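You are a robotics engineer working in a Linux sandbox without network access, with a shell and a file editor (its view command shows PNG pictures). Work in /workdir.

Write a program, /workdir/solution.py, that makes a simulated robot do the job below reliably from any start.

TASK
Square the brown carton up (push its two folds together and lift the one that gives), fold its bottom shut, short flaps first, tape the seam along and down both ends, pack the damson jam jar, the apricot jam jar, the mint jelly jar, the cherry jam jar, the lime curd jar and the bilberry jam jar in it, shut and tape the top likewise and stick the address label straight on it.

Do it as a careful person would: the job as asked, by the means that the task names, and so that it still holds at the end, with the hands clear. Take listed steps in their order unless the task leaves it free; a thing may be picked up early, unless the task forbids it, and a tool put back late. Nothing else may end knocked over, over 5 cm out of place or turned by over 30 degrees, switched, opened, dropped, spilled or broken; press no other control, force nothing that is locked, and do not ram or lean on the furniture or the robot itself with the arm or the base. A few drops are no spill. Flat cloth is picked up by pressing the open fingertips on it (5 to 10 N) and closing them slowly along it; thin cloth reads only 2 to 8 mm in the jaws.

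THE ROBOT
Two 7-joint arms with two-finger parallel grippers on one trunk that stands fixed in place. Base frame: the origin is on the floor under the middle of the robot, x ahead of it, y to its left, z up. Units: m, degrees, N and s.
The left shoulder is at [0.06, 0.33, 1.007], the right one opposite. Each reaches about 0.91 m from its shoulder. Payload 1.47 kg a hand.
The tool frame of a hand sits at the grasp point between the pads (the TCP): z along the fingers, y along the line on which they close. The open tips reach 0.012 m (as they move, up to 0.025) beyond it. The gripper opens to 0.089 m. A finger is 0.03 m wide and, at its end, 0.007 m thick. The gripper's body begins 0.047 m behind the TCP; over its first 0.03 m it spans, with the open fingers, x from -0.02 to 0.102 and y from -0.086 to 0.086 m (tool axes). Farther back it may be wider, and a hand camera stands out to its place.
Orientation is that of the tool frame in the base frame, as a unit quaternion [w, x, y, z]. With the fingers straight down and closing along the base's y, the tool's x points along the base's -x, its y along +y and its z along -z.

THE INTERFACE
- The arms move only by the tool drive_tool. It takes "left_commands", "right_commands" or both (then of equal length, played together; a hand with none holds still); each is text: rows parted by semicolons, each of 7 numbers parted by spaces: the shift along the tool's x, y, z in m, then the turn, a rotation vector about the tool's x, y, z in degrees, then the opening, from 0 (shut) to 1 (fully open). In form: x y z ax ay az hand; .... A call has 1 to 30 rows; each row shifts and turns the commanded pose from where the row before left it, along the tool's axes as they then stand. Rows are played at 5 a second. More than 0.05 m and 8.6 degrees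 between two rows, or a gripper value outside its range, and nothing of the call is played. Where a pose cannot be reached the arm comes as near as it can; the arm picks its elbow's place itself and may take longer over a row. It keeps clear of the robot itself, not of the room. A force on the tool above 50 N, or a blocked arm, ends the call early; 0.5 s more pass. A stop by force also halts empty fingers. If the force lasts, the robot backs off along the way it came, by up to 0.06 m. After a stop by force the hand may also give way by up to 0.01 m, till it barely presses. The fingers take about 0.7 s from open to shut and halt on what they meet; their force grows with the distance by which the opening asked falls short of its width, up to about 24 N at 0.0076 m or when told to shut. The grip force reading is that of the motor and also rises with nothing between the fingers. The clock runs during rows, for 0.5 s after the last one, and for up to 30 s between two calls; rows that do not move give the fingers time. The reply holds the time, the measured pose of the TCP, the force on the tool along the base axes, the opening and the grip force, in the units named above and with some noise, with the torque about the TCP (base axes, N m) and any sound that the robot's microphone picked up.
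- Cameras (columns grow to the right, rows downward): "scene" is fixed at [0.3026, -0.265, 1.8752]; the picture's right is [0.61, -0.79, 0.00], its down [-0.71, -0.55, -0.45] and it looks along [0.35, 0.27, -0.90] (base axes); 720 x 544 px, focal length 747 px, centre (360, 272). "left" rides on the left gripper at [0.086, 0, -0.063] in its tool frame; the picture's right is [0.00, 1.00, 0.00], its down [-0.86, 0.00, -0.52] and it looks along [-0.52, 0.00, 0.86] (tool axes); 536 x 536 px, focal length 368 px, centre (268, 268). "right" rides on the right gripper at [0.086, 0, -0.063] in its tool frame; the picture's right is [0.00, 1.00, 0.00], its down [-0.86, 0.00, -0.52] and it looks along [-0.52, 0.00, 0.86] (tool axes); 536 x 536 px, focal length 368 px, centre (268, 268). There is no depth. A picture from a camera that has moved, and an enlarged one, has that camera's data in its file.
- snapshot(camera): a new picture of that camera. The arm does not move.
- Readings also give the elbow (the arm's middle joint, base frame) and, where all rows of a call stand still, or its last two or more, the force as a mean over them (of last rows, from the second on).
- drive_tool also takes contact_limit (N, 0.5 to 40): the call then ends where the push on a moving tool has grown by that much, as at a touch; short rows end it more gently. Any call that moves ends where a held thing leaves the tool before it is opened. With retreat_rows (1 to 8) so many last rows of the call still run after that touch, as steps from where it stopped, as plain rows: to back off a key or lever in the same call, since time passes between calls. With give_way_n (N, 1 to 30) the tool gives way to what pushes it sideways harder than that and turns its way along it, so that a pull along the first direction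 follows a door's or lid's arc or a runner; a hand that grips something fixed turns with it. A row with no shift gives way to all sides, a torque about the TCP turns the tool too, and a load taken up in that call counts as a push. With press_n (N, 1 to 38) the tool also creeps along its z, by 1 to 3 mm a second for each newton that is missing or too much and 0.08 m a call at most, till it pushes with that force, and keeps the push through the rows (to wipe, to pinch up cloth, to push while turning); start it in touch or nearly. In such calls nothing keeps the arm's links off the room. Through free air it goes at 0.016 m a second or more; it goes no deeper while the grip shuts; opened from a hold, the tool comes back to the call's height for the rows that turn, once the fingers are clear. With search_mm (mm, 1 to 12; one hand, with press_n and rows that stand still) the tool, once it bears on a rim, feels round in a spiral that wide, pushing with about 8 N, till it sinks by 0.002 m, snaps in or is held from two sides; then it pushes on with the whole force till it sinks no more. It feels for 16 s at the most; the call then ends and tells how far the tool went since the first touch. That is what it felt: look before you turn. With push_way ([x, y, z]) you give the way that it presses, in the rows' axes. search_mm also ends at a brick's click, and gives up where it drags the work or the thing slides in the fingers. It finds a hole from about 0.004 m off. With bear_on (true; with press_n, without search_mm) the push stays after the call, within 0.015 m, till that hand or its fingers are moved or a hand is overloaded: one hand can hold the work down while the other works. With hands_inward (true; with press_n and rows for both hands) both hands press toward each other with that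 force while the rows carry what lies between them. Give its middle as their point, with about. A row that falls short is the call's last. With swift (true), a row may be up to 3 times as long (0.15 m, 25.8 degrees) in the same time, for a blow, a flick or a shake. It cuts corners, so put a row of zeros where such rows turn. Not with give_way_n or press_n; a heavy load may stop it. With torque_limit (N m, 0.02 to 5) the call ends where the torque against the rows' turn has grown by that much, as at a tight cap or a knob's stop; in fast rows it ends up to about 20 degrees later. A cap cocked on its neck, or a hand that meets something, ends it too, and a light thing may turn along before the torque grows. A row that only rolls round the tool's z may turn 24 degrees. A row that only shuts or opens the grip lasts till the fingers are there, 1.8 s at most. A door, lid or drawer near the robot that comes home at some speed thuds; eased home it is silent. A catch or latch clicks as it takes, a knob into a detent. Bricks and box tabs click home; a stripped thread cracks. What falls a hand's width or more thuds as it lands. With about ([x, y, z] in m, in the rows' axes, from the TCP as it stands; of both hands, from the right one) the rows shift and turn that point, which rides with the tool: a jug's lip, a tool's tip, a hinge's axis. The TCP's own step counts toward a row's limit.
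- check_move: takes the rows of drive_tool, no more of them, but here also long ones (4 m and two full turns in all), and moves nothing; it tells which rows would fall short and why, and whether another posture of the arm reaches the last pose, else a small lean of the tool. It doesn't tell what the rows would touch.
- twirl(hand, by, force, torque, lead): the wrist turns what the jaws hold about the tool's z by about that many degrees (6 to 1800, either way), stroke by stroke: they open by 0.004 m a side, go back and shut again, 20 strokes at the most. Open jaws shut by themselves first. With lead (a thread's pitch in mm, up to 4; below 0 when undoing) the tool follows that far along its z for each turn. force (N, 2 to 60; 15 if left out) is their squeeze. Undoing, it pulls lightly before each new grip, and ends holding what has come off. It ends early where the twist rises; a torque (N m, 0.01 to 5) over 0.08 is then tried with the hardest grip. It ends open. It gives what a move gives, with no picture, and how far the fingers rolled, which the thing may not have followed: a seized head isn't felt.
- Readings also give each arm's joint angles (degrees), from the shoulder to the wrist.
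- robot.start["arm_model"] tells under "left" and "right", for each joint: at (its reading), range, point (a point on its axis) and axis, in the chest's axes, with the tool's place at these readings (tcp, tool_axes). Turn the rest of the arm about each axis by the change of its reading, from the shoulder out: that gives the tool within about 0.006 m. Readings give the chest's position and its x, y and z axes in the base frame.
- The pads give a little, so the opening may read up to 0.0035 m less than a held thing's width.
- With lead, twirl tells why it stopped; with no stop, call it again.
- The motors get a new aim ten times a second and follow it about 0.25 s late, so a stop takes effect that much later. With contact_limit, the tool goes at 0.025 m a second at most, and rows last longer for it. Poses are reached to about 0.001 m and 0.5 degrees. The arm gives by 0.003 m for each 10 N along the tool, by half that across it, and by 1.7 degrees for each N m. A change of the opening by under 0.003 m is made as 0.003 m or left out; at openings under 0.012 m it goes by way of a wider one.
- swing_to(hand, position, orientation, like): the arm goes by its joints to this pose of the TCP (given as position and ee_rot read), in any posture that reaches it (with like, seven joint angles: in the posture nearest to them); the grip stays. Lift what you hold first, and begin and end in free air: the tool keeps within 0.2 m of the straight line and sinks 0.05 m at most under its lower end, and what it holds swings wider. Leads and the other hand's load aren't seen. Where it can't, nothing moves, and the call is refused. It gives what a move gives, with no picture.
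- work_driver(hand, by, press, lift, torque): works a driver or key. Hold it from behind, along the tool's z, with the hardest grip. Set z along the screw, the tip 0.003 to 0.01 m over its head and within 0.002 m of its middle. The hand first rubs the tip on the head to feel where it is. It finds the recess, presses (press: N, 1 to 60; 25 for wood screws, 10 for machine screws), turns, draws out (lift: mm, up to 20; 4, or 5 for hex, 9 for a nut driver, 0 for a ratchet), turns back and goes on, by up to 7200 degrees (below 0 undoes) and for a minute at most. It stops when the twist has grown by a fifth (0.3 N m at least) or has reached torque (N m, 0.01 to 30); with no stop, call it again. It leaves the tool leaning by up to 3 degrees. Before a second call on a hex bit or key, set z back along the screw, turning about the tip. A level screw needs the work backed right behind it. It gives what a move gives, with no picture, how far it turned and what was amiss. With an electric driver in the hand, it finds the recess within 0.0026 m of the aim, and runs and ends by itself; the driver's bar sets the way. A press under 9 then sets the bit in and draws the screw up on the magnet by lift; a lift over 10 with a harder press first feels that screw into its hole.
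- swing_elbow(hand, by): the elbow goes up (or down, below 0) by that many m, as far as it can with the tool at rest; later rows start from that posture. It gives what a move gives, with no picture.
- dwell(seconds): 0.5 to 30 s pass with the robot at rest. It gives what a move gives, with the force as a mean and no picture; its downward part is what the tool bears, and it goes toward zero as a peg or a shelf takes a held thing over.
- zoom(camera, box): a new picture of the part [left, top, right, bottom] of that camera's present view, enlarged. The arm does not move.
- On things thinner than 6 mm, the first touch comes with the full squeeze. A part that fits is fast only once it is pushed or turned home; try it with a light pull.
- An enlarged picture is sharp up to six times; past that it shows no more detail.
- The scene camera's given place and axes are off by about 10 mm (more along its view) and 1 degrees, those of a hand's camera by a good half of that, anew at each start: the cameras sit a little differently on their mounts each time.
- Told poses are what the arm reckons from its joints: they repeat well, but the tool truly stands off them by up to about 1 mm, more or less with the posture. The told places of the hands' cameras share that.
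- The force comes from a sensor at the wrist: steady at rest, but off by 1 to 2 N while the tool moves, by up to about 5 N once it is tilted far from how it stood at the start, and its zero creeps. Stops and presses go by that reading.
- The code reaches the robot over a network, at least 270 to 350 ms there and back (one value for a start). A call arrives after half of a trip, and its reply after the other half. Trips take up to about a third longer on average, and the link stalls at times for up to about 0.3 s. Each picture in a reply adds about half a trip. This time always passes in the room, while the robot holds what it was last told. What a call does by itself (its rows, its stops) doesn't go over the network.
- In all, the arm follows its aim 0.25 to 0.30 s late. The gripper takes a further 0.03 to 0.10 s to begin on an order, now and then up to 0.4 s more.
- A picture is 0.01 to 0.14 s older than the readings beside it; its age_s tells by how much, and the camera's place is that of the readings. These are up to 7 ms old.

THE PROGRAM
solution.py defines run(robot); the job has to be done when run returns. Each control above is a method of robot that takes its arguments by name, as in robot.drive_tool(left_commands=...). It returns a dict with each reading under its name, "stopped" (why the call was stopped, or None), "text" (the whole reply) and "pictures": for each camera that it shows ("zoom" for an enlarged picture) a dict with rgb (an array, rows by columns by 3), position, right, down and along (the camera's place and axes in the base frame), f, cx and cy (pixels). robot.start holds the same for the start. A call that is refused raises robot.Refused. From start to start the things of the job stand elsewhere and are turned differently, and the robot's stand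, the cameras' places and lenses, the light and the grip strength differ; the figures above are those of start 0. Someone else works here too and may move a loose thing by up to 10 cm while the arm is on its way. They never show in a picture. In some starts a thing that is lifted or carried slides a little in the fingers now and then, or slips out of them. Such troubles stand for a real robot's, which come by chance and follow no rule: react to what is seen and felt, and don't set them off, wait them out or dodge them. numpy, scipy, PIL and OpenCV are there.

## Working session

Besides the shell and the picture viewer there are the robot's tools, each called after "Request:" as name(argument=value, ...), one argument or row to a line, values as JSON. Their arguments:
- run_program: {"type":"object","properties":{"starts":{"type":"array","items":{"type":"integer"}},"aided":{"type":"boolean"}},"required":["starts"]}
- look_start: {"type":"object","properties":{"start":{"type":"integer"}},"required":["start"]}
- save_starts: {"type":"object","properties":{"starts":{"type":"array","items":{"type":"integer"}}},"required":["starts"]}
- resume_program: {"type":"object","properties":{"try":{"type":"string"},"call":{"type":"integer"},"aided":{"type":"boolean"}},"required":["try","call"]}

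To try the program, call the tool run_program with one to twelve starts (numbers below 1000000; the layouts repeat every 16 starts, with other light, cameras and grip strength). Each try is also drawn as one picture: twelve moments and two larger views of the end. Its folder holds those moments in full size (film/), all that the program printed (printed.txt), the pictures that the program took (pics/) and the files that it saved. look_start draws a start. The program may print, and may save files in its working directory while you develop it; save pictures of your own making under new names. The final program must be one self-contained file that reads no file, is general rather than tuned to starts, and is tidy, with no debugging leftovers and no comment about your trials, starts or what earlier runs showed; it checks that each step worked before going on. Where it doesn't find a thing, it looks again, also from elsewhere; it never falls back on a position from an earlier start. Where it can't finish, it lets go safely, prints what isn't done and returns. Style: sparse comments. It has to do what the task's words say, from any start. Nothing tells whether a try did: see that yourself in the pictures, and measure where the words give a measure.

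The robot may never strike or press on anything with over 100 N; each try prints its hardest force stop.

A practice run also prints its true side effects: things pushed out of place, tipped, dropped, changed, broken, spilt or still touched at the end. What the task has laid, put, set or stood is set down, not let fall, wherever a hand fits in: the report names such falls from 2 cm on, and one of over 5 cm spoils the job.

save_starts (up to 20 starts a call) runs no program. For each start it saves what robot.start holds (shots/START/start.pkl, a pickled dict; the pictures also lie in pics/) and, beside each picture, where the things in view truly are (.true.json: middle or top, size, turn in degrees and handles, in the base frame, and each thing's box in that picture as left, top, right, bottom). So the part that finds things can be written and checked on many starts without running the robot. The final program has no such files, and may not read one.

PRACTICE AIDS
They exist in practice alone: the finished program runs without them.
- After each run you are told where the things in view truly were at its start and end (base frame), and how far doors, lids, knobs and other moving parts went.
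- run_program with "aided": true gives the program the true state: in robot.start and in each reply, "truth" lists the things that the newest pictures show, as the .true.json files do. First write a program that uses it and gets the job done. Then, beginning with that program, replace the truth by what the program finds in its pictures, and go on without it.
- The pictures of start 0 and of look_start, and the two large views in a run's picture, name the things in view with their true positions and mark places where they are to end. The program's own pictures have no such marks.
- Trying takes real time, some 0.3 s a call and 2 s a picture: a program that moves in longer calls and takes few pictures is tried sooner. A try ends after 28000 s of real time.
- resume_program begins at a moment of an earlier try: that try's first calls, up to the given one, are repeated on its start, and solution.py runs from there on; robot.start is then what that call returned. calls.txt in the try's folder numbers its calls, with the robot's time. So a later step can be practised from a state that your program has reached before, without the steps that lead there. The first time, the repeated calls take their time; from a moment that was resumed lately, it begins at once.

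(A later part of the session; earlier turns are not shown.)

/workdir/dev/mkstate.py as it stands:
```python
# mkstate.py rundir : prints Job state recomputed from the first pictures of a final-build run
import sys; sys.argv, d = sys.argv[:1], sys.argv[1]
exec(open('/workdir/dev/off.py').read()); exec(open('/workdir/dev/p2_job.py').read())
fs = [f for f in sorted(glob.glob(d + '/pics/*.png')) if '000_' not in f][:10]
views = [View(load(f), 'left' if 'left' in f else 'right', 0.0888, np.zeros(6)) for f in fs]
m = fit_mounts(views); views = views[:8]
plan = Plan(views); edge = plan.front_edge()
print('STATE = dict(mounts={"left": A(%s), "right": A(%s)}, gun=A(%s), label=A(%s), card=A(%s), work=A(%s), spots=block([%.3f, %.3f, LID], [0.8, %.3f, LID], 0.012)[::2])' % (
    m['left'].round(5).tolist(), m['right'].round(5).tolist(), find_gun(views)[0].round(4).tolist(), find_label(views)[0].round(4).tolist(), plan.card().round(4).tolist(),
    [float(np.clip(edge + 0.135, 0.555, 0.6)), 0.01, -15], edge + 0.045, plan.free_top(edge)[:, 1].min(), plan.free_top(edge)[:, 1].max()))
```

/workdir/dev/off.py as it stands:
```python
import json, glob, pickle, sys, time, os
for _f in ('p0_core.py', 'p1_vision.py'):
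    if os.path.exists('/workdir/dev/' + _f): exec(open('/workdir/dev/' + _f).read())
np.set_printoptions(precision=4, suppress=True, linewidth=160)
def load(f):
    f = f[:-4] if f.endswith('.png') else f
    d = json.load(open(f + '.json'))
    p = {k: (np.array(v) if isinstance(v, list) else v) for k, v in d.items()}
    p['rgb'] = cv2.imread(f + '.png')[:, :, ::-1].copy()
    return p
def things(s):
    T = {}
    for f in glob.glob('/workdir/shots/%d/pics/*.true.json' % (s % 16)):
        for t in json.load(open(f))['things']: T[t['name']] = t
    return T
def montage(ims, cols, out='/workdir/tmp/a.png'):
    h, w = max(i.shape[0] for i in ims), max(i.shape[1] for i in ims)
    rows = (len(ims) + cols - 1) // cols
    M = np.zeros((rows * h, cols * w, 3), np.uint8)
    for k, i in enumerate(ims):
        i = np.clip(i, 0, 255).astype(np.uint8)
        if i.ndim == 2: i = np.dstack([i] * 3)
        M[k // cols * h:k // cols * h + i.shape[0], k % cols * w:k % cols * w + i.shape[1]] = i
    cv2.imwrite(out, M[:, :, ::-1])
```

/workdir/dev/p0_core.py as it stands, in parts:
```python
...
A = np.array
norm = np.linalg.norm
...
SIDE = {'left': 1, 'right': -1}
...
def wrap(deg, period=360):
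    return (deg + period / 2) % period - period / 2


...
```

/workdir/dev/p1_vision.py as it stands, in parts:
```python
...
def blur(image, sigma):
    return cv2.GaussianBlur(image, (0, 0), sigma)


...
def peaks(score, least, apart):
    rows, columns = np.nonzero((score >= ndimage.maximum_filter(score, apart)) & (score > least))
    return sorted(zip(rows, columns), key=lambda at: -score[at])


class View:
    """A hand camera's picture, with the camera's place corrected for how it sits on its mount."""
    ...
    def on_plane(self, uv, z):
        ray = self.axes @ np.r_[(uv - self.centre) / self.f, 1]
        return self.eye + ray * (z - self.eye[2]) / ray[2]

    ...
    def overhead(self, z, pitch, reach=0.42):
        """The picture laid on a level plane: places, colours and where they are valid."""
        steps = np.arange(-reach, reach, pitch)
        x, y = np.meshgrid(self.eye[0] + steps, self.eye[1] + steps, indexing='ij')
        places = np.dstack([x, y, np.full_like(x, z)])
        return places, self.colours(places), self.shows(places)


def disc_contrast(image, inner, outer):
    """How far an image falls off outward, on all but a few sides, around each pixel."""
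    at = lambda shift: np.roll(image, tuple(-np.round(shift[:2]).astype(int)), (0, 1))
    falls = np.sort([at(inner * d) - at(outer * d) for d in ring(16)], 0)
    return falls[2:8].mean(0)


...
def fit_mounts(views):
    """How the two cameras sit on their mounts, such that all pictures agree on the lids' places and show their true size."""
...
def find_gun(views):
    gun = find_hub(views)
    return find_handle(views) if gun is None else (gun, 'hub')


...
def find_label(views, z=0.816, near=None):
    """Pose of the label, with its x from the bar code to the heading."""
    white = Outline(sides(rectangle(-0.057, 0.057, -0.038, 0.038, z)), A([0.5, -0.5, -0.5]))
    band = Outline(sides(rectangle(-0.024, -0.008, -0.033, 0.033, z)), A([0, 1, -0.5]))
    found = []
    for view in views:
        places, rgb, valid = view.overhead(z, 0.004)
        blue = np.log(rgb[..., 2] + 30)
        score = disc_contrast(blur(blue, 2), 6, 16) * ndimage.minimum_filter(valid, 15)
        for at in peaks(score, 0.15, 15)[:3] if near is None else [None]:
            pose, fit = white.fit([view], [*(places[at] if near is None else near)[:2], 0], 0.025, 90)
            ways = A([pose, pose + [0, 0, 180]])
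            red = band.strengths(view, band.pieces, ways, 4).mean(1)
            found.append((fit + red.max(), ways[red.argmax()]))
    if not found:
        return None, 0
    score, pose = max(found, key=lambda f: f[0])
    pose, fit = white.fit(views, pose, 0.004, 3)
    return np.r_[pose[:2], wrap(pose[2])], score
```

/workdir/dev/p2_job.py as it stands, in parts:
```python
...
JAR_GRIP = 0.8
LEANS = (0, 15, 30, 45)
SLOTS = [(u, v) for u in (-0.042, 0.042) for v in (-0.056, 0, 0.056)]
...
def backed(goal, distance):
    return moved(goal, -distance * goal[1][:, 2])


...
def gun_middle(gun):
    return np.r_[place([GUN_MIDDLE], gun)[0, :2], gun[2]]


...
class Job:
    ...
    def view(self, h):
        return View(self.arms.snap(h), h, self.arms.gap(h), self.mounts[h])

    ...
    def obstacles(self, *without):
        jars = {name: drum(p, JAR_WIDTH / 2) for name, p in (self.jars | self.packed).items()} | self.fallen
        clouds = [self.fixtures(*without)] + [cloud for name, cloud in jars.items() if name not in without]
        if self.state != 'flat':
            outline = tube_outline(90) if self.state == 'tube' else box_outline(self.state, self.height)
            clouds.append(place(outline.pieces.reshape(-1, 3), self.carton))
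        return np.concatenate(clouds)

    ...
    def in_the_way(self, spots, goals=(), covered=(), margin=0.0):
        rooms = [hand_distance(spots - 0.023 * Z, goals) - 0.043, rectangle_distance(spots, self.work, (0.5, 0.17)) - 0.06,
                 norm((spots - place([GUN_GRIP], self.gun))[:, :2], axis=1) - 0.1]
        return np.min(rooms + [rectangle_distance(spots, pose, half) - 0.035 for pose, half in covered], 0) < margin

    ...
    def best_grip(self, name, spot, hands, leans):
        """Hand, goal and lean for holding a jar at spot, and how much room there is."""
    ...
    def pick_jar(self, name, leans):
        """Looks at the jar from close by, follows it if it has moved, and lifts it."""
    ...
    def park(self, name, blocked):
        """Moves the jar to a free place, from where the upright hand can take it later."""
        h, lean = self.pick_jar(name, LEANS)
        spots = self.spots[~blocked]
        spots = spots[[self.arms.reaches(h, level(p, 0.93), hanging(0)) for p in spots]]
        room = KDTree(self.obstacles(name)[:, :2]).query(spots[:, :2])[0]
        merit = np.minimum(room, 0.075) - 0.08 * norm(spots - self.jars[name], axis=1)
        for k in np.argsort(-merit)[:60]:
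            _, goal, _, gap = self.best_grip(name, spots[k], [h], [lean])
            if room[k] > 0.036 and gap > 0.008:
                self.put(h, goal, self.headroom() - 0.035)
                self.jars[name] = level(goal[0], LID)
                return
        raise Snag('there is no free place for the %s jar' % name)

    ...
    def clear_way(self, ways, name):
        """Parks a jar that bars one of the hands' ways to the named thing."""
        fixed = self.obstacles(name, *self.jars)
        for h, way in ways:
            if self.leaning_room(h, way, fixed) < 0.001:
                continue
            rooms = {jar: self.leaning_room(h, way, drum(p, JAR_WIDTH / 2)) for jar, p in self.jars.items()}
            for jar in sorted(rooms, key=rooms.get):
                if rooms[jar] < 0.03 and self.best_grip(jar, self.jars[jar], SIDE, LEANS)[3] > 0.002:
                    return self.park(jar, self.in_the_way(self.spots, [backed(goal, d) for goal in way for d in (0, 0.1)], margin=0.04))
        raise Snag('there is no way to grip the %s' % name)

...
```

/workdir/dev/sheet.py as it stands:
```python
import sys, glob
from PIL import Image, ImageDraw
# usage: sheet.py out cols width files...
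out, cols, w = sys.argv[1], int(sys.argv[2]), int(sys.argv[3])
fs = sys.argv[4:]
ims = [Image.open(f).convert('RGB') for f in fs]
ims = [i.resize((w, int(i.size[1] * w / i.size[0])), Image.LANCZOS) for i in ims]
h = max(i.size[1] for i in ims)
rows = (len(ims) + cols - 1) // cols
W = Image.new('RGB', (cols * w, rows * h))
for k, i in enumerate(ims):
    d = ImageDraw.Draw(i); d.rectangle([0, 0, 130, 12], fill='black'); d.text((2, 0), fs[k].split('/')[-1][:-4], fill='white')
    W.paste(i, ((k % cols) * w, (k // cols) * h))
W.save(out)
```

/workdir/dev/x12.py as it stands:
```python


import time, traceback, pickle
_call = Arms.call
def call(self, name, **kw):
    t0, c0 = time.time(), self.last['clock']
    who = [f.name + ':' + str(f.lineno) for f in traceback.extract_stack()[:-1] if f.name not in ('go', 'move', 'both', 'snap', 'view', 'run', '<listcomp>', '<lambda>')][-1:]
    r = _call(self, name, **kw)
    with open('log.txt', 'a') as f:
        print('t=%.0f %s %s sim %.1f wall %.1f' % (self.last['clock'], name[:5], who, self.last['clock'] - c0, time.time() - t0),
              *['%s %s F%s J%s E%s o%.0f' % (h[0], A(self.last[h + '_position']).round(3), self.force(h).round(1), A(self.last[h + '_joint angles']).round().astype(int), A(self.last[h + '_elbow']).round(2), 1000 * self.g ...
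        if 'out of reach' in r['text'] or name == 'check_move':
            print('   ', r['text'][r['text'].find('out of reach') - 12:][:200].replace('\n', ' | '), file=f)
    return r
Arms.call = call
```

Request:
run_program(
  starts=[146,147,148,149],
)

```text
start 146: the program ran to its end; ended at 442 s after 205 calls; force stops 0; side effects: none; picture: runs/080_start146/film.png
truly, at the start (base frame, m): brown carton middle [0.58, -0.019, 0.742], turned -83.0 degrees; damson jam jar middle [0.491, 0.198, 0.772], turned -54.0 degrees; brown carton inside top [0.536, -0.025, 0.828], turned -83.0 degrees; apricot jam jar middle [0.718, 0.158, 0.772], turned 100.0 degrees; mint jelly jar middle [0.503, 0.285, 0.772], turned 71.0 degrees; cherry jam jar middle [0.586, -0.365, 0.772], turned -97.0 degrees; lime curd jar middle [0.785, -0.027, 0.772], turned -151.0 degrees; bilberry jam jar middle [0.778, -0.318, 0.772], turned -6.0 degrees; address label middle [0.683, 0.281, 0.816], turned -61.0 degrees; brown carton back bottom flap middle [0.507, -0.199, 0.752], turned to 0.0 degrees (shut 90.0, open 0.0); brown carton back wall middle [0.6, -0.188, 0.752], turned to 178.0 degrees (shut 90.0, open 0.0); brown carton front bottom flap middle [0.487, -0.03, 0.742], turned to 0.0 degrees (shut 90.0, open 0.0); brown carton left bottom flap middle [0.487, 0.005, 0.749], turned to 0.0 degrees (shut 90.0, open 0.0); brown carton left wall middle [0.576, 0.015, 0.749], turned to 2.0 degrees (shut 90.0, open 0.0); brown carton back top flap middle [0.693, -0.177, 0.752], turned to 0.0 degrees (shut 90.0, open 0.0); brown carton front top flap middle [0.673, -0.008, 0.742], turned to 0.0 degrees (shut 90.0, open 0.0)
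truly, at the end (base frame, m): brown carton middle [0.579, -0.02, 0.742], turned -83.0 degrees; damson jam jar middle [0.47, 0.383, 0.772], turned 0.0 degrees; brown carton inside top [0.535, -0.026, 0.829], turned -83.0 degrees; apricot jam jar middle [0.6, 0.395, 0.772], turned 142.0 degrees; mint jelly jar middle [0.503, 0.285, 0.772], turned 71.0 degrees; cherry jam jar middle [0.529, -0.396, 0.772], turned -101.0 degrees; bilberry jam jar middle [0.658, -0.61, 0.772], turned -33.0 degrees; address label middle [0.683, 0.281, 0.816], turned -61.0 degrees; red tape gun middle [0.611, -0.372, 0.824], turned 11.0 degrees; brown carton back bottom flap middle [0.507, -0.2, 0.752], turned to 0.0 degrees (shut 90.0, open 0.0); brown carton back wall middle [0.6, -0.188, 0.752], turned to 178.0 degrees (shut 90.0, open 0.0); label feeder middle [0.706, 0.293, 0.777], turned -61.0 degrees
truly, parts that move: brown carton back bottom flap turns from 90 (shut) to 0 (open) degrees: 0 at the start, 0 to 0 on the way, 0 at the end; brown carton back wall turns from 90 (shut) to 0 (open) degrees: 178 at the start, 178 to 178 on the way, 178 at the end; brown carton front bottom flap turns from 90 (shut) to 0 (open) degrees: 0 at the start, 0 to 0 on the way, -0 at the end; brown carton left bottom flap turns from 90 (shut) to 0 (open) degrees: 0 at the start, 0 to 0.1 on the way, 0.1 at the end; brown carton left wall turns from 90 (shut) to 0 (open) degrees: 2 at the start, 2 to 2 on the way, 2 at the end; brown carton back top flap turns from 90 (shut) to 0 (open) degrees: 0 at the start, 0 to 0.4 on the way, 0.4 at the end; brown carton front top flap turns from 90 (shut) to 0 (open) degrees: 0 at the start, 0 to 0 on the way, 0 at the end; brown carton right bottom flap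 turns from 90 (shut) to 0 (open) degrees: -0 at the start, -0 to -0 on the way, 0 at the end
home [ 0.77 -0.53  0.25]; | drop 0.2 hub [ 0.78 -0.32 -0.5 ] ok | drop 0.0 edge [ 0.75 -0.37 13.23] [edge [ 0.73 -0.39 11.14]]{359 the cherry jam jar is not where it was}{442 not all jars are to be seen}FAIL

start 147: the program ran to its end; ended at 288 s after 143 calls; force stops 0; side effects: none; picture: runs/080_start147/film.png
truly, at the start (base frame, m): brown carton middle [0.555, -0.065, 0.742], turned -90.0 degrees; damson jam jar middle [0.733, 0.048, 0.772], turned -86.0 degrees; brown carton inside top [0.51, -0.065, 0.828], turned -90.0 degrees; apricot jam jar middle [0.571, 0.103, 0.772], turned 75.0 degrees; mint jelly jar middle [0.493, 0.134, 0.772], turned 113.0 degrees; cherry jam jar middle [0.45, -0.416, 0.772], turned -138.0 degrees; lime curd jar middle [0.56, -0.412, 0.772], turned -71.0 degrees; bilberry jam jar middle [0.691, -0.43, 0.772], turned 1.0 degrees; address label middle [0.58, 0.235, 0.816], turned -90.0 degrees; brown carton back bottom flap middle [0.461, -0.235, 0.752], turned to 0.0 degrees (shut 90.0, open 0.0); brown carton back wall middle [0.555, -0.235, 0.752], turned to 178.0 degrees (shut 90.0, open 0.0); brown carton front bottom flap middle [0.461, -0.065, 0.742], turned to 0.0 degrees (shut 90.0, open 0.0); brown carton left bottom flap middle [0.465, -0.03, 0.749], turned to 0.0 degrees (shut 90.0, open 0.0); brown carton left wall middle [0.555, -0.03, 0.749], turned to 2.0 degrees (shut 90.0, open 0.0); brown carton back top flap middle [0.649, -0.235, 0.752], turned to 0.0 degrees (shut 90.0, open 0.0); brown carton front top flap middle [0.649, -0.065, 0.742], turned to 0.0 degrees (shut 90.0, open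 0.0)
truly, at the end (base frame, m): brown carton middle [0.555, -0.065, 0.742], turned -90.0 degrees; damson jam jar middle [0.718, 0.36, 0.772], turned -60.0 degrees; brown carton inside top [0.51, -0.065, 0.828], turned -90.0 degrees; apricot jam jar middle [0.575, 0.372, 0.772], turned 178.0 degrees; mint jelly jar middle [0.445, 0.289, 0.772], turned 102.0 degrees; cherry jam jar middle [0.45, -0.416, 0.772], turned -138.0 degrees; lime curd jar middle [0.406, -0.481, 0.772], turned -41.0 degrees; bilberry jam jar middle [0.711, -0.398, 0.772], turned -101.0 degrees; address label middle [0.58, 0.235, 0.816], turned -90.0 degrees; red tape gun middle [0.655, -0.413, 0.817], turned 179.0 degrees; brown carton right top flap middle [0.645, -0.27, 0.745], turned to -0.0 degrees (shut 90.0, open 0.0); brown carton back top flap middle [0.649, -0.235, 0.752], turned to 0.0 degrees (shut 90.0, open 0.0); leaflet middle [0.904, -0.15, 0.873], turned -90.0 degrees; brown carton back wall middle [0.555, -0.235, 0.752], turned to 178.0 degrees (shut 90.0, open 0.0); label feeder middle [0.606, 0.235, 0.777], turned -90.0 degrees; brown carton back bottom flap middle [0.461, -0.235, 0.752], turned to 0.0 degrees (shut 90.0, open 0.0)
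truly, parts that move: brown carton back bottom flap turns from 90 (shut) to 0 (open) degrees: 0 at the start, 0 to 0 on the way, 0 at the end; brown carton back wall turns from 90 (shut) to 0 (open) degrees: 178 at the start, 178 to 178 on the way, 178 at the end; brown carton front bottom flap turns from 90 (shut) to 0 (open) degrees: 0 at the start, 0 to 0 on the way, 0 at the end; brown carton left bottom flap turns from 90 (shut) to 0 (open) degrees: 0 at the start, 0 to 0 on the way, 0 at the end; brown carton left wall turns from 90 (shut) to 0 (open) degrees: 2 at the start, 2 to 2 on the way, 2 at the end; brown carton back top flap turns from 90 (shut) to 0 (open) degrees: 0 at the start, 0 to 0 on the way, 0 at the end; brown carton front top flap turns from 90 (shut) to 0 (open) degrees: 0 at the start, 0 to 0 on the way, 0 at the end; brown carton right wall turns from 90 (shut) to 0 (open) degrees: 2 at the start, 2 to 2 on the way, 2 at the end
home [ 0.72 -0.58  0.75]; | drop 0.1 None None [edge [   0.55   -0.38 -177.46]]{238 there is no way to grip the tape gun}{287 the tape gun is not where it was}FAIL

start 148: the program crashed; ended at 402 s after 194 calls; force stops 0; side effects: none; picture: runs/080_start148/film.png
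truly, at the start (base frame, m): brown carton middle [0.655, -0.015, 0.742], turned -90.0 degrees; damson jam jar middle [0.535, 0.164, 0.772], turned -124.0 degrees; brown carton inside top [0.61, -0.015, 0.828], turned -90.0 degrees; apricot jam jar middle [0.837, 0.034, 0.772], turned 15.0 degrees; mint jelly jar middle [0.839, -0.064, 0.772], turned 158.0 degrees; cherry jam jar middle [0.583, -0.373, 0.772], turned 162.0 degrees; lime curd jar middle [0.667, -0.371, 0.772], turned 56.0 degrees; bilberry jam jar middle [0.812, -0.361, 0.772], turned -153.0 degrees; address label middle [0.68, 0.285, 0.816], turned -90.0 degrees; brown carton left bottom flap middle [0.565, 0.02, 0.749], turned to 0.0 degrees (shut 90.0, open 0.0); brown carton front bottom flap middle [0.561, -0.015, 0.742], turned to 0.0 degrees (shut 90.0, open 0.0); brown carton left wall middle [0.655, 0.02, 0.749], turned to 2.0 degrees (shut 90.0, open 0.0); brown carton back bottom flap middle [0.561, -0.185, 0.752], turned to 0.0 degrees (shut 90.0, open 0.0); label feeder middle [0.706, 0.285, 0.777], turned -90.0 degrees
truly, at the end (base frame, m): brown carton middle [0.655, -0.015, 0.742], turned -90.0 degrees; damson jam jar middle [0.53, 0.276, 0.772], turned -111.0 degrees; brown carton inside top [0.61, -0.015, 0.828], turned -90.0 degrees; apricot jam jar middle [0.869, -0.02, 0.772], turned 3.0 degrees; cherry jam jar middle [0.565, -0.391, 0.772], turned 160.0 degrees; lime curd jar middle [0.659, -0.607, 0.772], turned 51.0 degrees; bilberry jam jar middle [0.554, -0.594, 0.772], turned 180.0 degrees; address label middle [0.68, 0.285, 0.816], turned -90.0 degrees; brown carton back bottom flap middle [0.561, -0.185, 0.752], turned to 0.0 degrees (shut 90.0, open 0.0)
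truly, parts that move: brown carton left bottom flap turns from 90 (shut) to 0 (open) degrees: 0 at the start, 0 to 0 on the way, 0 at the end; brown carton front bottom flap turns from 90 (shut) to 0 (open) degrees: 0 at the start, 0 to 0 on the way, 0 at the end; brown carton left wall turns from 90 (shut) to 0 (open) degrees: 2 at the start, 2 to 2 on the way, 2 at the end; brown carton back bottom flap turns from 90 (shut) to 0 (open) degrees: 0 at the start, 0 to 0 on the way, 0 at the end; brown carton back wall turns from 90 (shut) to 0 (open) degrees: 178 at the start, 178 to 178 on the way, 178 at the end; brown carton back top flap turns from 90 (shut) to 0 (open) degrees: 0 at the start, 0 to 0 on the way, 0 at the end; brown carton right bottom flap turns from 90 (shut) to 0 (open) degrees: -0 at the start, -0 to -0 on the way, -0 at the end; brown carton right wall turns from 90 (shut) to 0 (open) degrees: 2 at the start, 2 to 2 on the way, 2 at the end
At 179 s: the left hand missed its grip.
At 222 s: there is no way to grip the apricot jam jar.
At 250 s: there is no way to grip the apricot jam jar.
At 278 s: there is no way to grip the apricot jam jar.
At 312 s: there is no way to grip the apricot jam jar.
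At 342 s: there is no way to grip the apricot jam jar.
At 370 s: there is no way to grip the apricot jam jar.
At 402 s: there is no way to grip the apricot jam jar.
Traceback (most recent call last):
  File "solution.py", line 1834, in run
    job.attempt(job.make_room)
    ~~~~~~~~~~~^^^^^^^^^^^^^^^
  File "solution.py", line 1793, in attempt
    raise Snag('it did not work out in %d attempts' % ROUNDS)
<run_path>.Snag: it did not work out in 8 attempts

start 149: the program ran to its end; ended at 765 s after 361 calls; force stops 0; side effects: none; picture: runs/080_start149/film.png
truly, at the start (base frame, m): brown carton middle [0.506, 0.088, 0.742], turned -79.0 degrees; damson jam jar middle [0.745, 0.082, 0.772], turned -52.0 degrees; brown carton inside top [0.462, 0.08, 0.828], turned -79.0 degrees; apricot jam jar middle [0.703, 0.254, 0.772], turned 119.0 degrees; mint jelly jar middle [0.461, 0.293, 0.772], turned 168.0 degrees; cherry jam jar middle [0.446, -0.267, 0.772], turned 158.0 degrees; lime curd jar middle [0.558, -0.25, 0.772], turned -44.0 degrees; bilberry jam jar middle [0.693, -0.238, 0.772], turned -55.0 degrees; address label middle [0.506, 0.41, 0.816], turned -89.0 degrees; brown carton back bottom flap middle [0.445, -0.096, 0.752], turned to 0.0 degrees (shut 90.0, open 0.0); brown carton back wall middle [0.537, -0.079, 0.752], turned to 178.0 degrees (shut 90.0, open 0.0); brown carton back top flap middle [0.629, -0.062, 0.752], turned to 0.0 degrees (shut 90.0, open 0.0); brown carton front bottom flap middle [0.414, 0.071, 0.742], turned to 0.0 degrees (shut 90.0, open 0.0); brown carton left bottom flap middle [0.411, 0.106, 0.749], turned to 0.0 degrees (shut 90.0, open 0.0); red tape gun middle [0.578, -0.385, 0.769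], turned 0.0 degrees; label feeder middle [0.532, 0.41, 0.777], turned -89.0 degrees
truly, at the end (base frame, m): damson jam jar middle [0.716, 0.357, 0.772], turned -49.0 degrees; brown carton inside top [0.462, 0.08, 0.829], turned -79.0 degrees; apricot jam jar middle [0.703, 0.254, 0.772], turned 119.0 degrees; mint jelly jar middle [0.597, 0.275, 0.772], turned 92.0 degrees; cherry jam jar middle [0.446, -0.267, 0.772], turned 158.0 degrees; bilberry jam jar middle [0.703, -0.26, 0.772], turned -58.0 degrees; address label middle [0.506, 0.41, 0.816], turned -89.0 degrees; red tape gun middle [0.764, -0.318, 0.811], turned 179.0 degrees; leaflet middle [0.925, -0.127, 0.873], turned -82.0 degrees; label feeder middle [0.532, 0.41, 0.777], turned -89.0 degrees; brown carton right top flap middle [0.632, -0.097, 0.745], turned to 0.3 degrees (shut 90.0, open 0.0); brown carton back top flap middle [0.629, -0.062, 0.752], turned to 0.0 degrees (shut 90.0, open 0.0); brown carton left wall middle [0.5, 0.123, 0.749], turned to 2.0 degrees (shut 90.0, open 0.0); brown carton left bottom flap middle [0.411, 0.106, 0.749], turned to 0.0 degrees (shut 90.0, open 0.0); brown carton left top flap middle [0.588, 0.139, 0.749], turned to 0.0 degrees (shut 90.0, open 0.0)
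truly, parts that move: brown carton back bottom flap turns from 90 (shut) to 0 (open) degrees: 0 at the start, 0 to 0 on the way, 0 at the end; brown carton back wall turns from 90 (shut) to 0 (open) degrees: 178 at the start, 178 to 178 on the way, 178 at the end; brown carton back top flap turns from 90 (shut) to 0 (open) degrees: 0 at the start, 0 to 0 on the way, 0 at the end; brown carton front bottom flap turns from 90 (shut) to 0 (open) degrees: 0 at the start, 0 to 0 on the way, -0 at the end; brown carton left bottom flap turns from 90 (shut) to 0 (open) degrees: 0 at the start, 0 to 0 on the way, 0 at the end; brown carton left wall turns from 90 (shut) to 0 (open) degrees: 2 at the start, 2 to 2 on the way, 2 at the end; brown carton left top flap turns from 90 (shut) to 0 (open) degrees: 0 at the start, 0 to 0 on the way, 0 at the end; brown carton front top flap turns from 90 (shut) to 0 (open) degrees: 0 at the start, 0 to 0 on the way, -0 at the end
At 46 s: the tape gun or the label is not to be seen.
At 90 s: the tape gun or the label is not to be seen.
home [ 0.72 -0.43 -0.25]; | drop 0.2 plate [ 0.71 -0.39  1.93] [plate [ 0.71 -0.38  2.89]][plate [ 0.61 -0.14 89.33]][plate [ 0.61 -0.14 89.33]][plate [ 0.68 -0.34 89.6 ]]{409 there is no way to grip the tape gun}[plate [ 0.68 -0.34 89.6 ]][plate [   0.49   -0.65 -120.4 ]][plate [   0.49   -0.65 -121.26]][hub [ 0.66 -0.49 59.25]]ok [hub [ 0.72 -0.44  0.25]]| drop 0.1 edge [   0.69   -0.43 -140.85] {716 the tape gun is not where it was}{764 the tape gun is not where it was}FAIL
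```

```bash
cd /workdir/dev; cat > h4.py <<'EOF'
exec(open('/workdir/dev/off.py').read()); exec(open('/workdir/dev/p2_job.py').read())
d=sys.argv[1]
allf = [f for f in sorted(glob.glob(d + '/pics/*.png')) if '000_' not in f and 'scene' not in f]
mk=lambda f: View(load(f), 'left' if 'left' in f else 'right', 0.0888, np.zeros(6))
for k in range(int(sys.argv[2])):
    views=[mk(f) for f in allf[10*k:10*k+10]]
    fit_mounts(views); views=views[:8]
    print(d[-12:],k,find_gun(views),find_label(views),[round(find_label([v])[1],2) for v in views if v.hand=='left'])
EOF
python3 h4.py ../runs/080_start149 3; grep -n "close_on\|grip:\|set_down\|pick_jar" ../runs/080_start148/log.txt | cut -c1-175 | tail -32; grep -n "^[0-9]* 1[789][0-9]" ../runs/080_start148/calls.txt | head -20
```

```text
080_start149 0 (array([ 0.7179, -0.4338,  0.    ]), 'hub') (array([ 0.2699, -0.2434, 89.7453]), np.float64(0.510903297506237)) [np.float64(0.38), np.float64(0.47), np.float64(0.39), np.float64(0.39)]
080_start149 1 (array([ 0.7179, -0.4348, -0.25  ]), 'hub') (array([ 0.273 , -0.258 , 83.1762]), np.float64(0.5515495920436955)) [np.float64(0.39), np.float64(0.47), np.float64(0.41), np.float64(0.4)]
080_start149 2 (array([ 0.7176, -0.4339,  0.    ]), 'hub') (array([0.5067, 0.4104, 0.5075]), np.float64(1.3979918117039234)) [np.float64(0.43), np.float64(1.4), np.float64(1.39), np.float64(0.39)]
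27:t=57 drive ['close_on:1272'] sim 3.0 wall 2.3 r [ 0.584 -0.373  0.8  ] F[ 0.1  0.1 -0.1] J[ -3  24  -2 115   1  41  -1] E[ 0.23 -0.34  1.25] o76 None
28:t=59 drive ['grip:259'] sim 2.3 wall 2.1 r [ 0.583 -0.373  0.8  ] F[ 0.  -0.1 -0.1] J[ -3  24  -2 115   1  41  -1] E[ 0.22 -0.34  1.25] o50 None
31:t=64 drive ['set_down:1285'] sim 1.2 wall 1.3 r [ 0.566 -0.392  0.83 ] F[ 0.3  0.1 -1.9] J[ -4  18  -3 118   2  44  -1] E[ 0.2  -0.34  1.27] o50 None
32:t=66 drive ['set_down:1286'] sim 2.4 wall 2.8 r [ 0.565 -0.391  0.8  ] F[ 0.1 -0.1 -1.9] J[ -4  21  -3 119   2  40  -2] E[ 0.21 -0.34  1.26] o50 stopped in row 8 (right han
36:t=72 snaps ['pick_jar:1261'] sim 0.0 wall 1.0 None
37:t=74 drive ['close_on:1271'] sim 1.8 wall 1.0 r [ 0.668 -0.372  0.856] F[ 0.2 -0.4  0.3] J[-1 33 -3 90  2 57 14] E[ 0.26 -0.34  1.22] o75 None
38:t=77 drive ['close_on:1272'] sim 3.0 wall 2.4 r [ 0.668 -0.372  0.8  ] F[0.1 0.  0. ] J[-1 38 -3 92  2 50 14] E[ 0.28 -0.34  1.21] o75 None
39:t=79 drive ['grip:259'] sim 2.0 wall 1.7 r [ 0.668 -0.371  0.8  ] F[0.2 1.  0.3] J[-1 38 -3 92  2 50 14] E[ 0.28 -0.34  1.21] o50 None
42:t=84 drive ['set_down:1285'] sim 1.3 wall 1.2 r [ 0.66  -0.606  0.83 ] F[-0.3  0.5 -2.2] J[-20  46  -8  73   6  61  -3] E[ 0.29 -0.42  1.17] o50 None
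43:t=87 drive ['set_down:1286'] sim 2.5 wall 2.7 r [ 0.66  -0.607  0.8  ] F[-0.1  0.1 -1.6] J[-20  48  -7  74   6  58  -3] E[ 0.3  -0.42  1.16] o50 stopped in row 8 (right han
47:t=95 snaps ['pick_jar:1261'] sim 0.0 wall 0.8 None
48:t=97 drive ['close_on:1271'] sim 1.9 wall 1.1 r [ 0.785 -0.362  0.842] F[-0.3  0.1 -0.5] J[-2 41  0 92  1 17 -1] E[ 0.29 -0.34  1.19] o76 None
49:t=100 drive ['close_on:1272'] sim 3.0 wall 2.7 r [ 0.813 -0.363  0.794] F[ 0.1  0.  -0.1] J[-2 51  0 82  1 16 -1] E[ 0.32 -0.34  1.15] o76 None
50:t=102 drive ['grip:259'] sim 2.3 wall 2.3 r [ 0.812 -0.362  0.795] F[0.  1.1 0.1] J[-2 51  0 82  1 16 -1] E[ 0.32 -0.34  1.15] o50 None
53:t=108 drive ['set_down:1285'] sim 1.3 wall 1.5 r [ 0.554 -0.594  0.824] F[-0.4  0.5 -2. ] J[-25  19  -1 133  13  -3 -11] E[ 0.19 -0.39  1.27] o50 None
54:t=110 drive ['set_down:1286'] sim 2.3 wall 3.0 r [ 0.554 -0.594  0.798] F[-0.1  0.  -2.1] J[-27  23   2 133  14  -6 -12] E[ 0.21 -0.4   1.26] o50 stopped in row 7 (right ha
59:t=121 snaps ['pick_jar:1261'] sim 0.0 wall 1.1 None
60:t=122 drive ['close_on:1271'] sim 1.7 wall 1.2 l [0.535 0.163 0.855] F[ 0.1 -0.1  0.9] J[ 11  15   9 118  -3  47   2] E[0.18 0.3  1.28] o76 None
61:t=125 drive ['close_on:1272'] sim 3.1 wall 2.0 l [0.535 0.164 0.8  ] F[-0.2 -0.2  0.6] J[ 11  20   8 120  -5  39   3] E[0.21 0.29 1.26] o76 None
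62:t=128 drive ['grip:259'] sim 2.2 wall 1.9 l [0.535 0.164 0.8  ] F[-0.3  0.   0.7] J[ 11  20   8 120  -5  39   3] E[0.21 0.29 1.26] o50 None
65:t=132 drive ['set_down:1285'] sim 1.4 wall 2.3 l [0.53  0.275 0.83 ] F[-0.1  0.  -2. ] J[  4  12   3 126  -1  41   1] E[0.17 0.32 1.28] o50 None
66:t=135 drive ['set_down:1286'] sim 2.5 wall 3.0 l [0.53  0.275 0.8  ] F[-0.1 -0.3 -1.8] J[  4  16   3 128  -2  37   1] E[0.19 0.32 1.28] o50 stopped in row 8 (left hand): 
70:t=142 snaps ['pick_jar:1261'] sim 0.0 wall 1.5 None
71:t=144 drive ['close_on:1271'] sim 1.8 wall 2.5 r [ 0.802 -0.078  0.828] F[-0.2 -0.4  0.3] J[17 52  1 84 -8 -1  6] E[ 0.31 -0.25  1.15] o76 None
72:t=147 drive ['close_on:1272'] sim 3.0 wall 4.4 r [ 0.838 -0.066  0.79 ] F[-0.5 -0.4 -0.5] J[17 65  2 67 -7  3  5] E[ 0.33 -0.24  1.08] o76 None
73:t=149 drive ['grip:259'] sim 2.2 wall 3.2 r [ 0.838 -0.066  0.79 ] F[-0.6  0.9  0.1] J[17 65  2 67 -7  3  5] E[ 0.33 -0.24  1.08] o50 None
76:t=157 drive ['set_down:1285'] sim 1.3 wall 2.5 r [ 0.6  -0.69  0.82] F[-0.5  0.2 -2.1] J[-94  65  63 100 -19  30 -68] E[ 0.09 -0.61  1.11] o50 None
77:t=160 drive ['set_down:1286'] sim 2.5 wall 4.6 r [ 0.6   -0.691  0.79 ] F[-0.1  0.  -0.9] J[-93  68  61  99 -19  28 -70] E[ 0.09 -0.61  1.09] o50 stopped in row 8 (right ha
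82:t=172 snaps ['pick_jar:1261'] sim 0.0 wall 0.9 None
83:t=174 drive ['close_on:1271'] sim 2.0 wall 1.7 l [0.801 0.048 0.828] F[ 0.2 -1.7  0.5] J[19 54  1 81 -7  0  5] E[0.31 0.24 1.14] o75 None
84:t=177 drive ['close_on:1272'] sim 3.0 wall 4.9 l [0.837 0.034 0.792] F[-1.  -1.2  2.8] J[19 67  2 63 -6  5  4] E[0.33 0.23 1.07] o76 None
85:t=179 drive ['grip:259'] sim 2.2 wall 2.7 l [0.836 0.035 0.79 ] F[ 0.3 -1.7  0.8] J[19 67  2 63 -6  5  4] E[0.33 0.23 1.07] o34 None
81:81 171.9 s drive_tool
82:82 172.3 s snapshot
83:83 173.9 s drive_tool
84:84 176.9 s drive_tool
85:85 179.1 s drive_tool
86:86 181.0 s drive_tool
87:87 183.2 s drive_tool
88:88 187.8 s drive_tool
89:89 191.9 s swing_to
90:90 195.7 s drive_tool
91:91 196.1 s snapshot
92:92 196.5 s snapshot
```

```bash
cd /workdir/runs; ls 080_start149/pics/*left.png | head -16 | xargs -n1 basename | tr '\n' ' '; ls 080_start148/pics/*png | sed -n 14,30p | xargs -n1 basename | tr '\n' ' '; L=($(ls 080_start149/pics/*left.png)); M=($(ls 080_start148/pics/*left.png)); python3 ../dev/sheet.py /tmp/s.png 4 450 ${L[1]} ${L[2]} ${L[3]} ${L[4]} ${L[12]} ${L[13]} ${M[7]} ${M[9]}
```

```text
000_left.png 006_left.png 009_left.png 013_left.png 017_left.png 025_left.png 033_left.png 036_left.png 040_left.png 044_left.png 052_left.png 060_left.png 063_left.png 067_left.png 071_left.png 078_left.png 033_right.png 047_right.png 061_right.png 078_left.png 092_right.png 107_left.png 118_left.png 119_right.png 121_left.png 122_right.png 125_left.png 126_right.png 128_left.png 129_right.png 135_left.png 136_right.png 139_left.png 
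```

View /tmp/s.png

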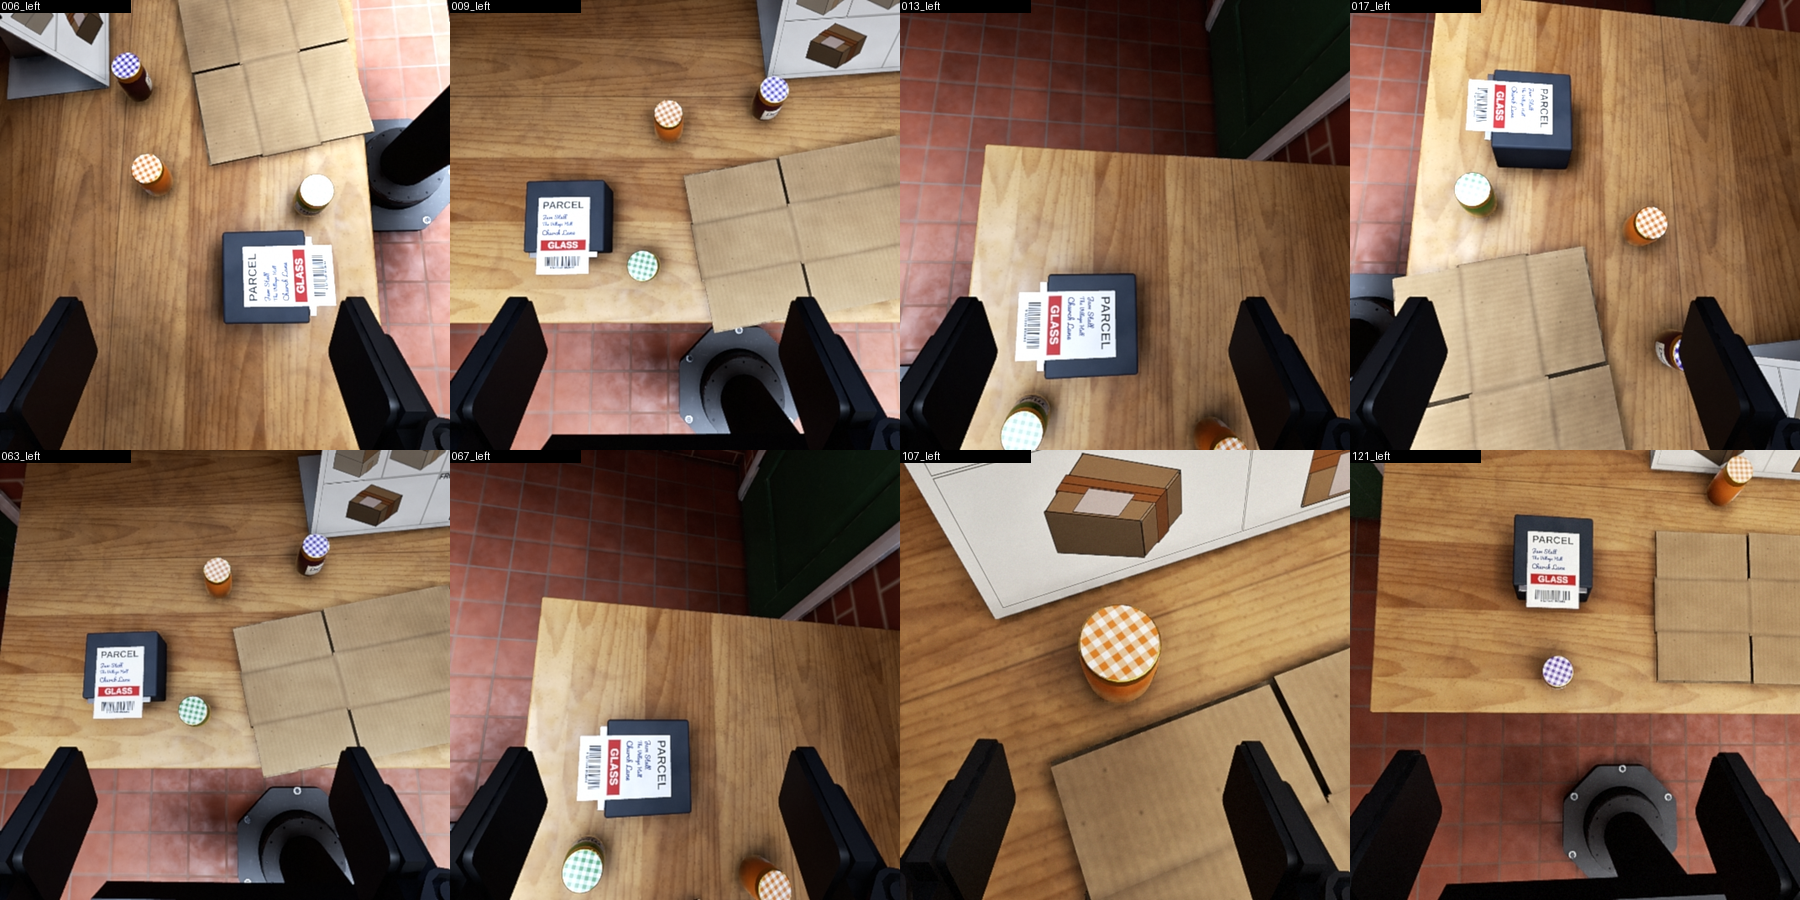

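```bash
cd /workdir/dev; cat > h5.py <<'EOF'
exec(open('/workdir/dev/off.py').read())
import re
def cands(view,z,mode):
    places, rgb, valid = view.overhead(z, 0.004)
    blue = np.log(rgb[..., 2] + 30)
    if mode==0: score = disc_contrast(blur(blue, 2), 6, 16) * ndimage.minimum_filter(valid, 15)
    elif mode==1: score = disc_contrast(blur(cv2.dilate(blue, np.ones((4,4))), 2), 6, 16) * ndimage.minimum_filter(valid, 15)
    elif mode==2: score = disc_contrast(blur(ndimage.grey_closing(blue, 5), 2), 7, 16) * ndimage.minimum_filter(valid, 15)
    return [(places[at],score[at]) for at in peaks(score, 0.15, 15)[:3]]
ds=sorted(glob.glob('/workdir/runs/070_start*'))+sorted(glob.glob('/workdir/runs/06[0-9]_start1[0-3]?'))[-24:]
for d in ds:
    allf = [f for f in sorted(glob.glob(d + '/pics/*left.png')) if '000_' not in f][:4]
    if len(allf)<4: continue
    s=int(d.split('start')[1]); T=things(s)
    if 'address label' not in T: continue
    c=A(T['address label'].get('middle',T['address label'].get('top')))
    vs=[View(load(f),'left',0.0888,np.zeros(6)) for f in allf]
    print(d[-12:],*[' '.join('%3.0f'%(1000*min([norm((p-c)[:2]) for p,_ in cands(v,0.816,m)] or [0.999])) for v in vs)+' |' for m in range(3)])
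EOF
timeout 100 python3 h5.py
```

```text
Traceback (most recent call last):
  File "/workdir/dev/h5.py", line 18, in <module>
    print(d[-12:],*[' '.join('%3.0f'%(1000*min([norm((p-c)[:2]) for p,_ in cands(v,0.816,m)] or [0.999])) for v in vs)+' |' for m in range(3)])
                    ~~~~~~~~^^^^^^^^^^^^^^^^^^^^^^^^^^^^^^^^^^^^^^^^^^^^^^^^^^^^^^^^^^^^^^^^^^^^^^^^^^^^^^^^^^^^^^^^^^
  File "/workdir/dev/h5.py", line 18, in <genexpr>
    print(d[-12:],*[' '.join('%3.0f'%(1000*min([norm((p-c)[:2]) for p,_ in cands(v,0.816,m)] or [0.999])) for v in vs)+' |' for m in range(3)])
                                                      ~^~
TypeError: unsupported operand type(s) for -: 'float' and 'NoneType'
```

```bash
cd /workdir/dev; python3 - <<'EOF'
exec(open('/workdir/dev/off.py').read())
print(things(5).get('address label'))
EOF
sed -i "s/c=A(T\['address label'\].*/c=A([v for k,v in T['address label'].items() if k.startswith('middle') or k.startswith('pos') or k=='at'][0])/" h5.py; timeout 100 python3 h5.py
```

```text
{'name': 'address label', 'centre': [0.506, 0.41, 0.816], 'size': [0.076, 0.114, 0.0], 'yaw': -89.0, 'tilt': 0, 'foot_top_z': [0.815, 0.816], 'box': [369, 196, 490, 318]}
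Traceback (most recent call last):
  File "/workdir/dev/h5.py", line 16, in <module>
    c=A([v for k,v in T['address label'].items() if k.startswith('middle') or k.startswith('pos') or k=='at'][0])
        ~~~~~~~~~~~~~~~~~~~~~~~~~~~~~~~~~~~~~~~~~~~~~~~~~~~~~~~~~~~~~~~~~~~~~~~~~~~~~~~~~~~~~~~~~~~~~~~~~~~~~^^^
IndexError: list index out of range
```

```bash
cd /workdir/dev; sed -i "s/c=A(\[v for.*/c=A(T['address label']['centre'])/" h5.py; timeout 100 python3 h5.py
```

```text
070_start140  30  21  30  28 |  21  25  23  22 |  26  16  24  10 |
070_start141  26   7  12  30 |  27  29  25  21 |  10  10   6   3 |
070_start142   5  12  25  20 |  23  25  21  27 |   5  12  21   8 |
070_start143  33  23  44  18 |  18  26  46  23 |  12  16  44   9 |
070_start144  23  32  12  27 |  23  14  15  16 |  17  27  11  26 |
070_start145  24  20  36  35 |  32  25  48  29 |   8  11  14  26 |
070_start146  35  25 321  12 |  12  26  35  22 |   7  22 999  17 |
070_start147  24  32 999  24 |  24  16 310  25 |  21  12 999  22 |
070_start148  30   7 275  19 |  22  21  34  28 |  28   9 999   3 |
070_start149  43  26  29  29 | 252  34  33  34 |  39  22  25  27 |
070_start150  26  38  16  35 |  22  10  27  26 |  22   6  16  23 |
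070_start151  22  29  30  35 |  26  30  20  19 |  19  12   5  25 |
062_start128  19  16   7  22 |  18  19  19  16 |   7   7   7  14 |
062_start129  28  32  37  32 |  33  37 446  28 |  21  24  22  27 |
062_start130  26  30 316  30 |  23  21 411  22 |  14  16 999   8 |
062_start131  24  24 493  26 |  32  24 415  21 |  26  20 999  23 |
062_start132  20  20 262  21 |  29  17  30  21 |  11  20 999   9 |
062_start133  31  31  30  29 |  43  22  34  23 |  30  27  26   6 |
062_start134  35  10  10  24 |  20  27  34  21 |  27   6   7  16 |
062_start135  30  28  17  23 |  38  22  26  31 |  29   8   5  18 |
062_start136  21  15  23  33 |  24  21  20  20 |  10   6  11  14 |
062_start137  17  20  28  26 |  21  29  16  25 |   7  13  11  21 |
062_start138  37  24  24  29 |  25  32  32  30 |  32  19  20  24 |
062_start139  21  25  29  24 |  27  34  19  25 |  21  25  26  24 |
063_start128  19  16  18  23 |  22  22  21  23 |  15   9   7  11 |
067_start100  26  17 191  25 |  28  16  31  17 |   9  10 999  11 |
067_start112  22  16   6  30 |  18  20  18  22 |   8   8   3  13 |
068_start112  22  16   4  22 |  18  19  18  20 |   8   9   4  13 |
068_start120  26  10  14  22 |  17  22  26  25 |  10  10  15  13 |
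068_start124  24  37  37  34 |  32  14  17  41 |  24  18  37  18 |
069_start112  30  16   4  22 |  17  19  21  20 |   7   8   4  13 |
069_start120  26   9  14  22 |  17  21  25  26 |  10   9  12  13 |
069_start128  24  16   4  22 |  18  20  18  19 |   4   7   7  14 |
```

```bash
cd /workdir/dev; python3 - <<'EOF'
def edit(f,*pairs):
    s=open(f).read()
    for a,b in pairs:
        assert s.count(a)==1,(s.count(a),a)
        s=s.replace(a,b)
    open(f,'w').write(s)
edit('p1_vision.py',("else near)[:2], 0], 0.025, 90)","else near)[:2], 0], 0.045, 90)"))
edit('p2_job.py',
('''        h, lean = self.pick_jar(name, LEANS)
''','''        within_reach = self.best_grip(name, self.jars[name], SIDE, LEANS)[3] >= 0.002
        h, lean = self.pick_jar(name, LEANS if within_reach else [FAR_LEAN])
'''),
("LEANS = (0, 15, 30, 45)","LEANS, FAR_LEAN = (0, 15, 30, 45), 60"),
('''                    return self.park(jar, self.in_the_way(self.spots, [backed(goal, d) for goal in way for d in (0, 0.1)], margin=0.04))
''','''                    return self.park(jar, self.in_the_way(self.spots, [backed(goal, d) for goal in way for d in (0, 0.1)], kept, 0.04))
'''),
('''        fixed = self.obstacles(name, *self.jars)
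''','''        fixed = self.obstacles(name, *self.jars)
        kept = [] if self.gun_home is None else [(gun_middle(self.gun_home), (0.13, 0.03))]
'''))
EOF
cat > h6.py <<'EOF'
exec(open('/workdir/dev/off.py').read())
ds=(sorted(glob.glob('/workdir/runs/070_start*'))+sorted(glob.glob('/workdir/runs/062_start*')))[int(sys.argv[1])::2]
for d in ds:
    allf = [f for f in sorted(glob.glob(d + '/pics/*t.png')) if '000_' not in f]
    s=int(d.split('start')[1]); T=things(s)['address label']; c=A(T['centre'])
    vs=[View(load(f),'left' if 'left' in f else 'right',0.0888,np.zeros(6)) for f in allf[:8]]
    t=time.time(); p,sc=find_label(vs); t=time.time()-t
    last=View(load(allf[-1]),'right',0.0888,np.zeros(6)); near=last.on_plane(last.centre,0.845)
    q,s2=find_label([last],0.845,near)
    print(d[-12:],'%.1f mm %.1f deg score %.2f %.1fs'%(1000*norm((p-c)[:2]),wrap(p[2]-T['yaw']-90),sc,t),[round(float(find_label([v])[1]),1) for v in vs if v.hand=='left'],'| end',q.round(2),round(s2,2))
EOF
for k in 0 1; do OMP_NUM_THREADS=1 timeout 200 python3 -u h6.py $k > /tmp/h6_$k.txt 2>&1 & done; wait; cat /tmp/h6_?.txt; python3 mkstate.py ../runs/080_start148 > /tmp/state148.py;  ./mk.sh p0_core.py p1_vision.py p2_job.py x12.py /tmp/state148.py x15.py
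```

```text
070_start140 1.6 mm 0.6 deg score 1.51 1.3s [1.5, 1.5, 1.5, 1.5] | end [ 0.66 -0.38  0.  ] 0.01
070_start142 3.7 mm -0.1 deg score 1.59 1.5s [1.6, 1.6, 0.6, 1.6] | end [  0.6    0.05 -14.19] 1.6
070_start144 5.0 mm 1.3 deg score 1.58 1.2s [1.5, 1.5, 1.6, 1.5] | end [  0.59   0.06 -13.54] 1.53
070_start146 7.0 mm -1.8 deg score 1.57 1.4s [1.5, 1.5, 0.7, 1.6] | end [  0.54   0.06 -14.88] 1.45
070_start148 1.9 mm 0.9 deg score 1.50 1.5s [1.4, 1.5, 0.2, 1.5] | end [  0.59   0.06 -14.05] 1.52
070_start150 5.8 mm 1.9 deg score 1.50 1.5s [1.3, 1.4, 1.5, 1.3] | end [  0.54   0.06 -15.35] 1.53
062_start128 2.4 mm -0.1 deg score 1.60 1.4s [1.6, 1.6, 1.6, 1.6] | end [  0.79  -0.33 -11.12] 0.25
062_start130 4.7 mm 1.2 deg score 1.58 1.4s [1.5, 1.6, 0.6, 1.6] | end [  0.55   0.05 -14.99] 1.45
062_start132 7.0 mm -0.5 deg score 1.56 1.5s [1.5, 1.5, 0.3, 1.6] | end [  0.59   0.05 -15.06] 1.52
062_start134 10.1 mm -0.3 deg score 1.57 1.4s [1.5, 1.5, 0.7, 1.6] | end [  0.54   0.06 -14.74] 1.4
062_start136 4.5 mm 1.3 deg score 1.48 1.4s [1.4, 1.4, 1.5, 1.4] | end [  0.54   0.05 -14.27] 1.45
062_start138 6.8 mm 0.6 deg score 1.47 1.2s [1.4, 0.5, 1.5, 0.4] | end [  0.54   0.06 -14.63] 1.48
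070_start141 1.7 mm 0.3 deg score 1.46 1.4s [1.4, 1.5, 1.4, 1.4] | end [  0.55   0.06 -16.14] 1.36
070_start143 5.7 mm -2.0 deg score 1.56 1.4s [1.6, 1.5, 0.8, 1.6] | end [  0.55   0.06 -14.82] 1.57
070_start145 3.9 mm 0.4 deg score 1.46 1.3s [1.4, 1.5, 0.5, 1.5] | end [  0.55   0.06 -14.41] 1.56
070_start147 4.6 mm -1.5 deg score 1.58 1.4s [1.5, 1.6, 0.0, 1.5] | end [  0.56   0.06 -16.69] 1.49
070_start149 3.6 mm 1.2 deg score 1.41 1.3s [1.4, 0.5, 1.4, 0.4] | end [  0.54   0.07 -13.36] 1.53
070_start151 5.1 mm 0.8 deg score 1.46 1.4s [1.4, 1.5, 0.7, 1.4] | end [  0.55   0.06 -14.48] 1.19
062_start129 4.0 mm -0.6 deg score 1.46 1.5s [1.4, 1.5, 0.4, 1.4] | end [  0.55   0.06 -14.09] 1.41
062_start131 0.2 mm -0.0 deg score 1.37 1.6s [1.3, 1.4, 0.9, 1.3] | end [  0.55   0.05 -15.39] 1.21
062_start133 1.9 mm -0.4 deg score 1.59 1.4s [1.6, 1.6, 1.6, 1.6] | end [  0.54   0.41 -89.8 ] 0.3
062_start135 1.7 mm -1.5 deg score 1.48 1.3s [1.4, 1.5, 1.5, 1.5] | end [  0.55   0.05 -15.1 ] 1.27
062_start137 7.4 mm 1.1 deg score 1.54 1.3s [1.5, 1.5, 1.5, 1.5] | end [  0.54   0.05 -14.09] 1.47
062_start139 5.3 mm 0.9 deg score 1.47 1.2s [1.4, 1.4, 1.5, 1.4] | end [0.63 0.42 1.8 ] 0.96
```

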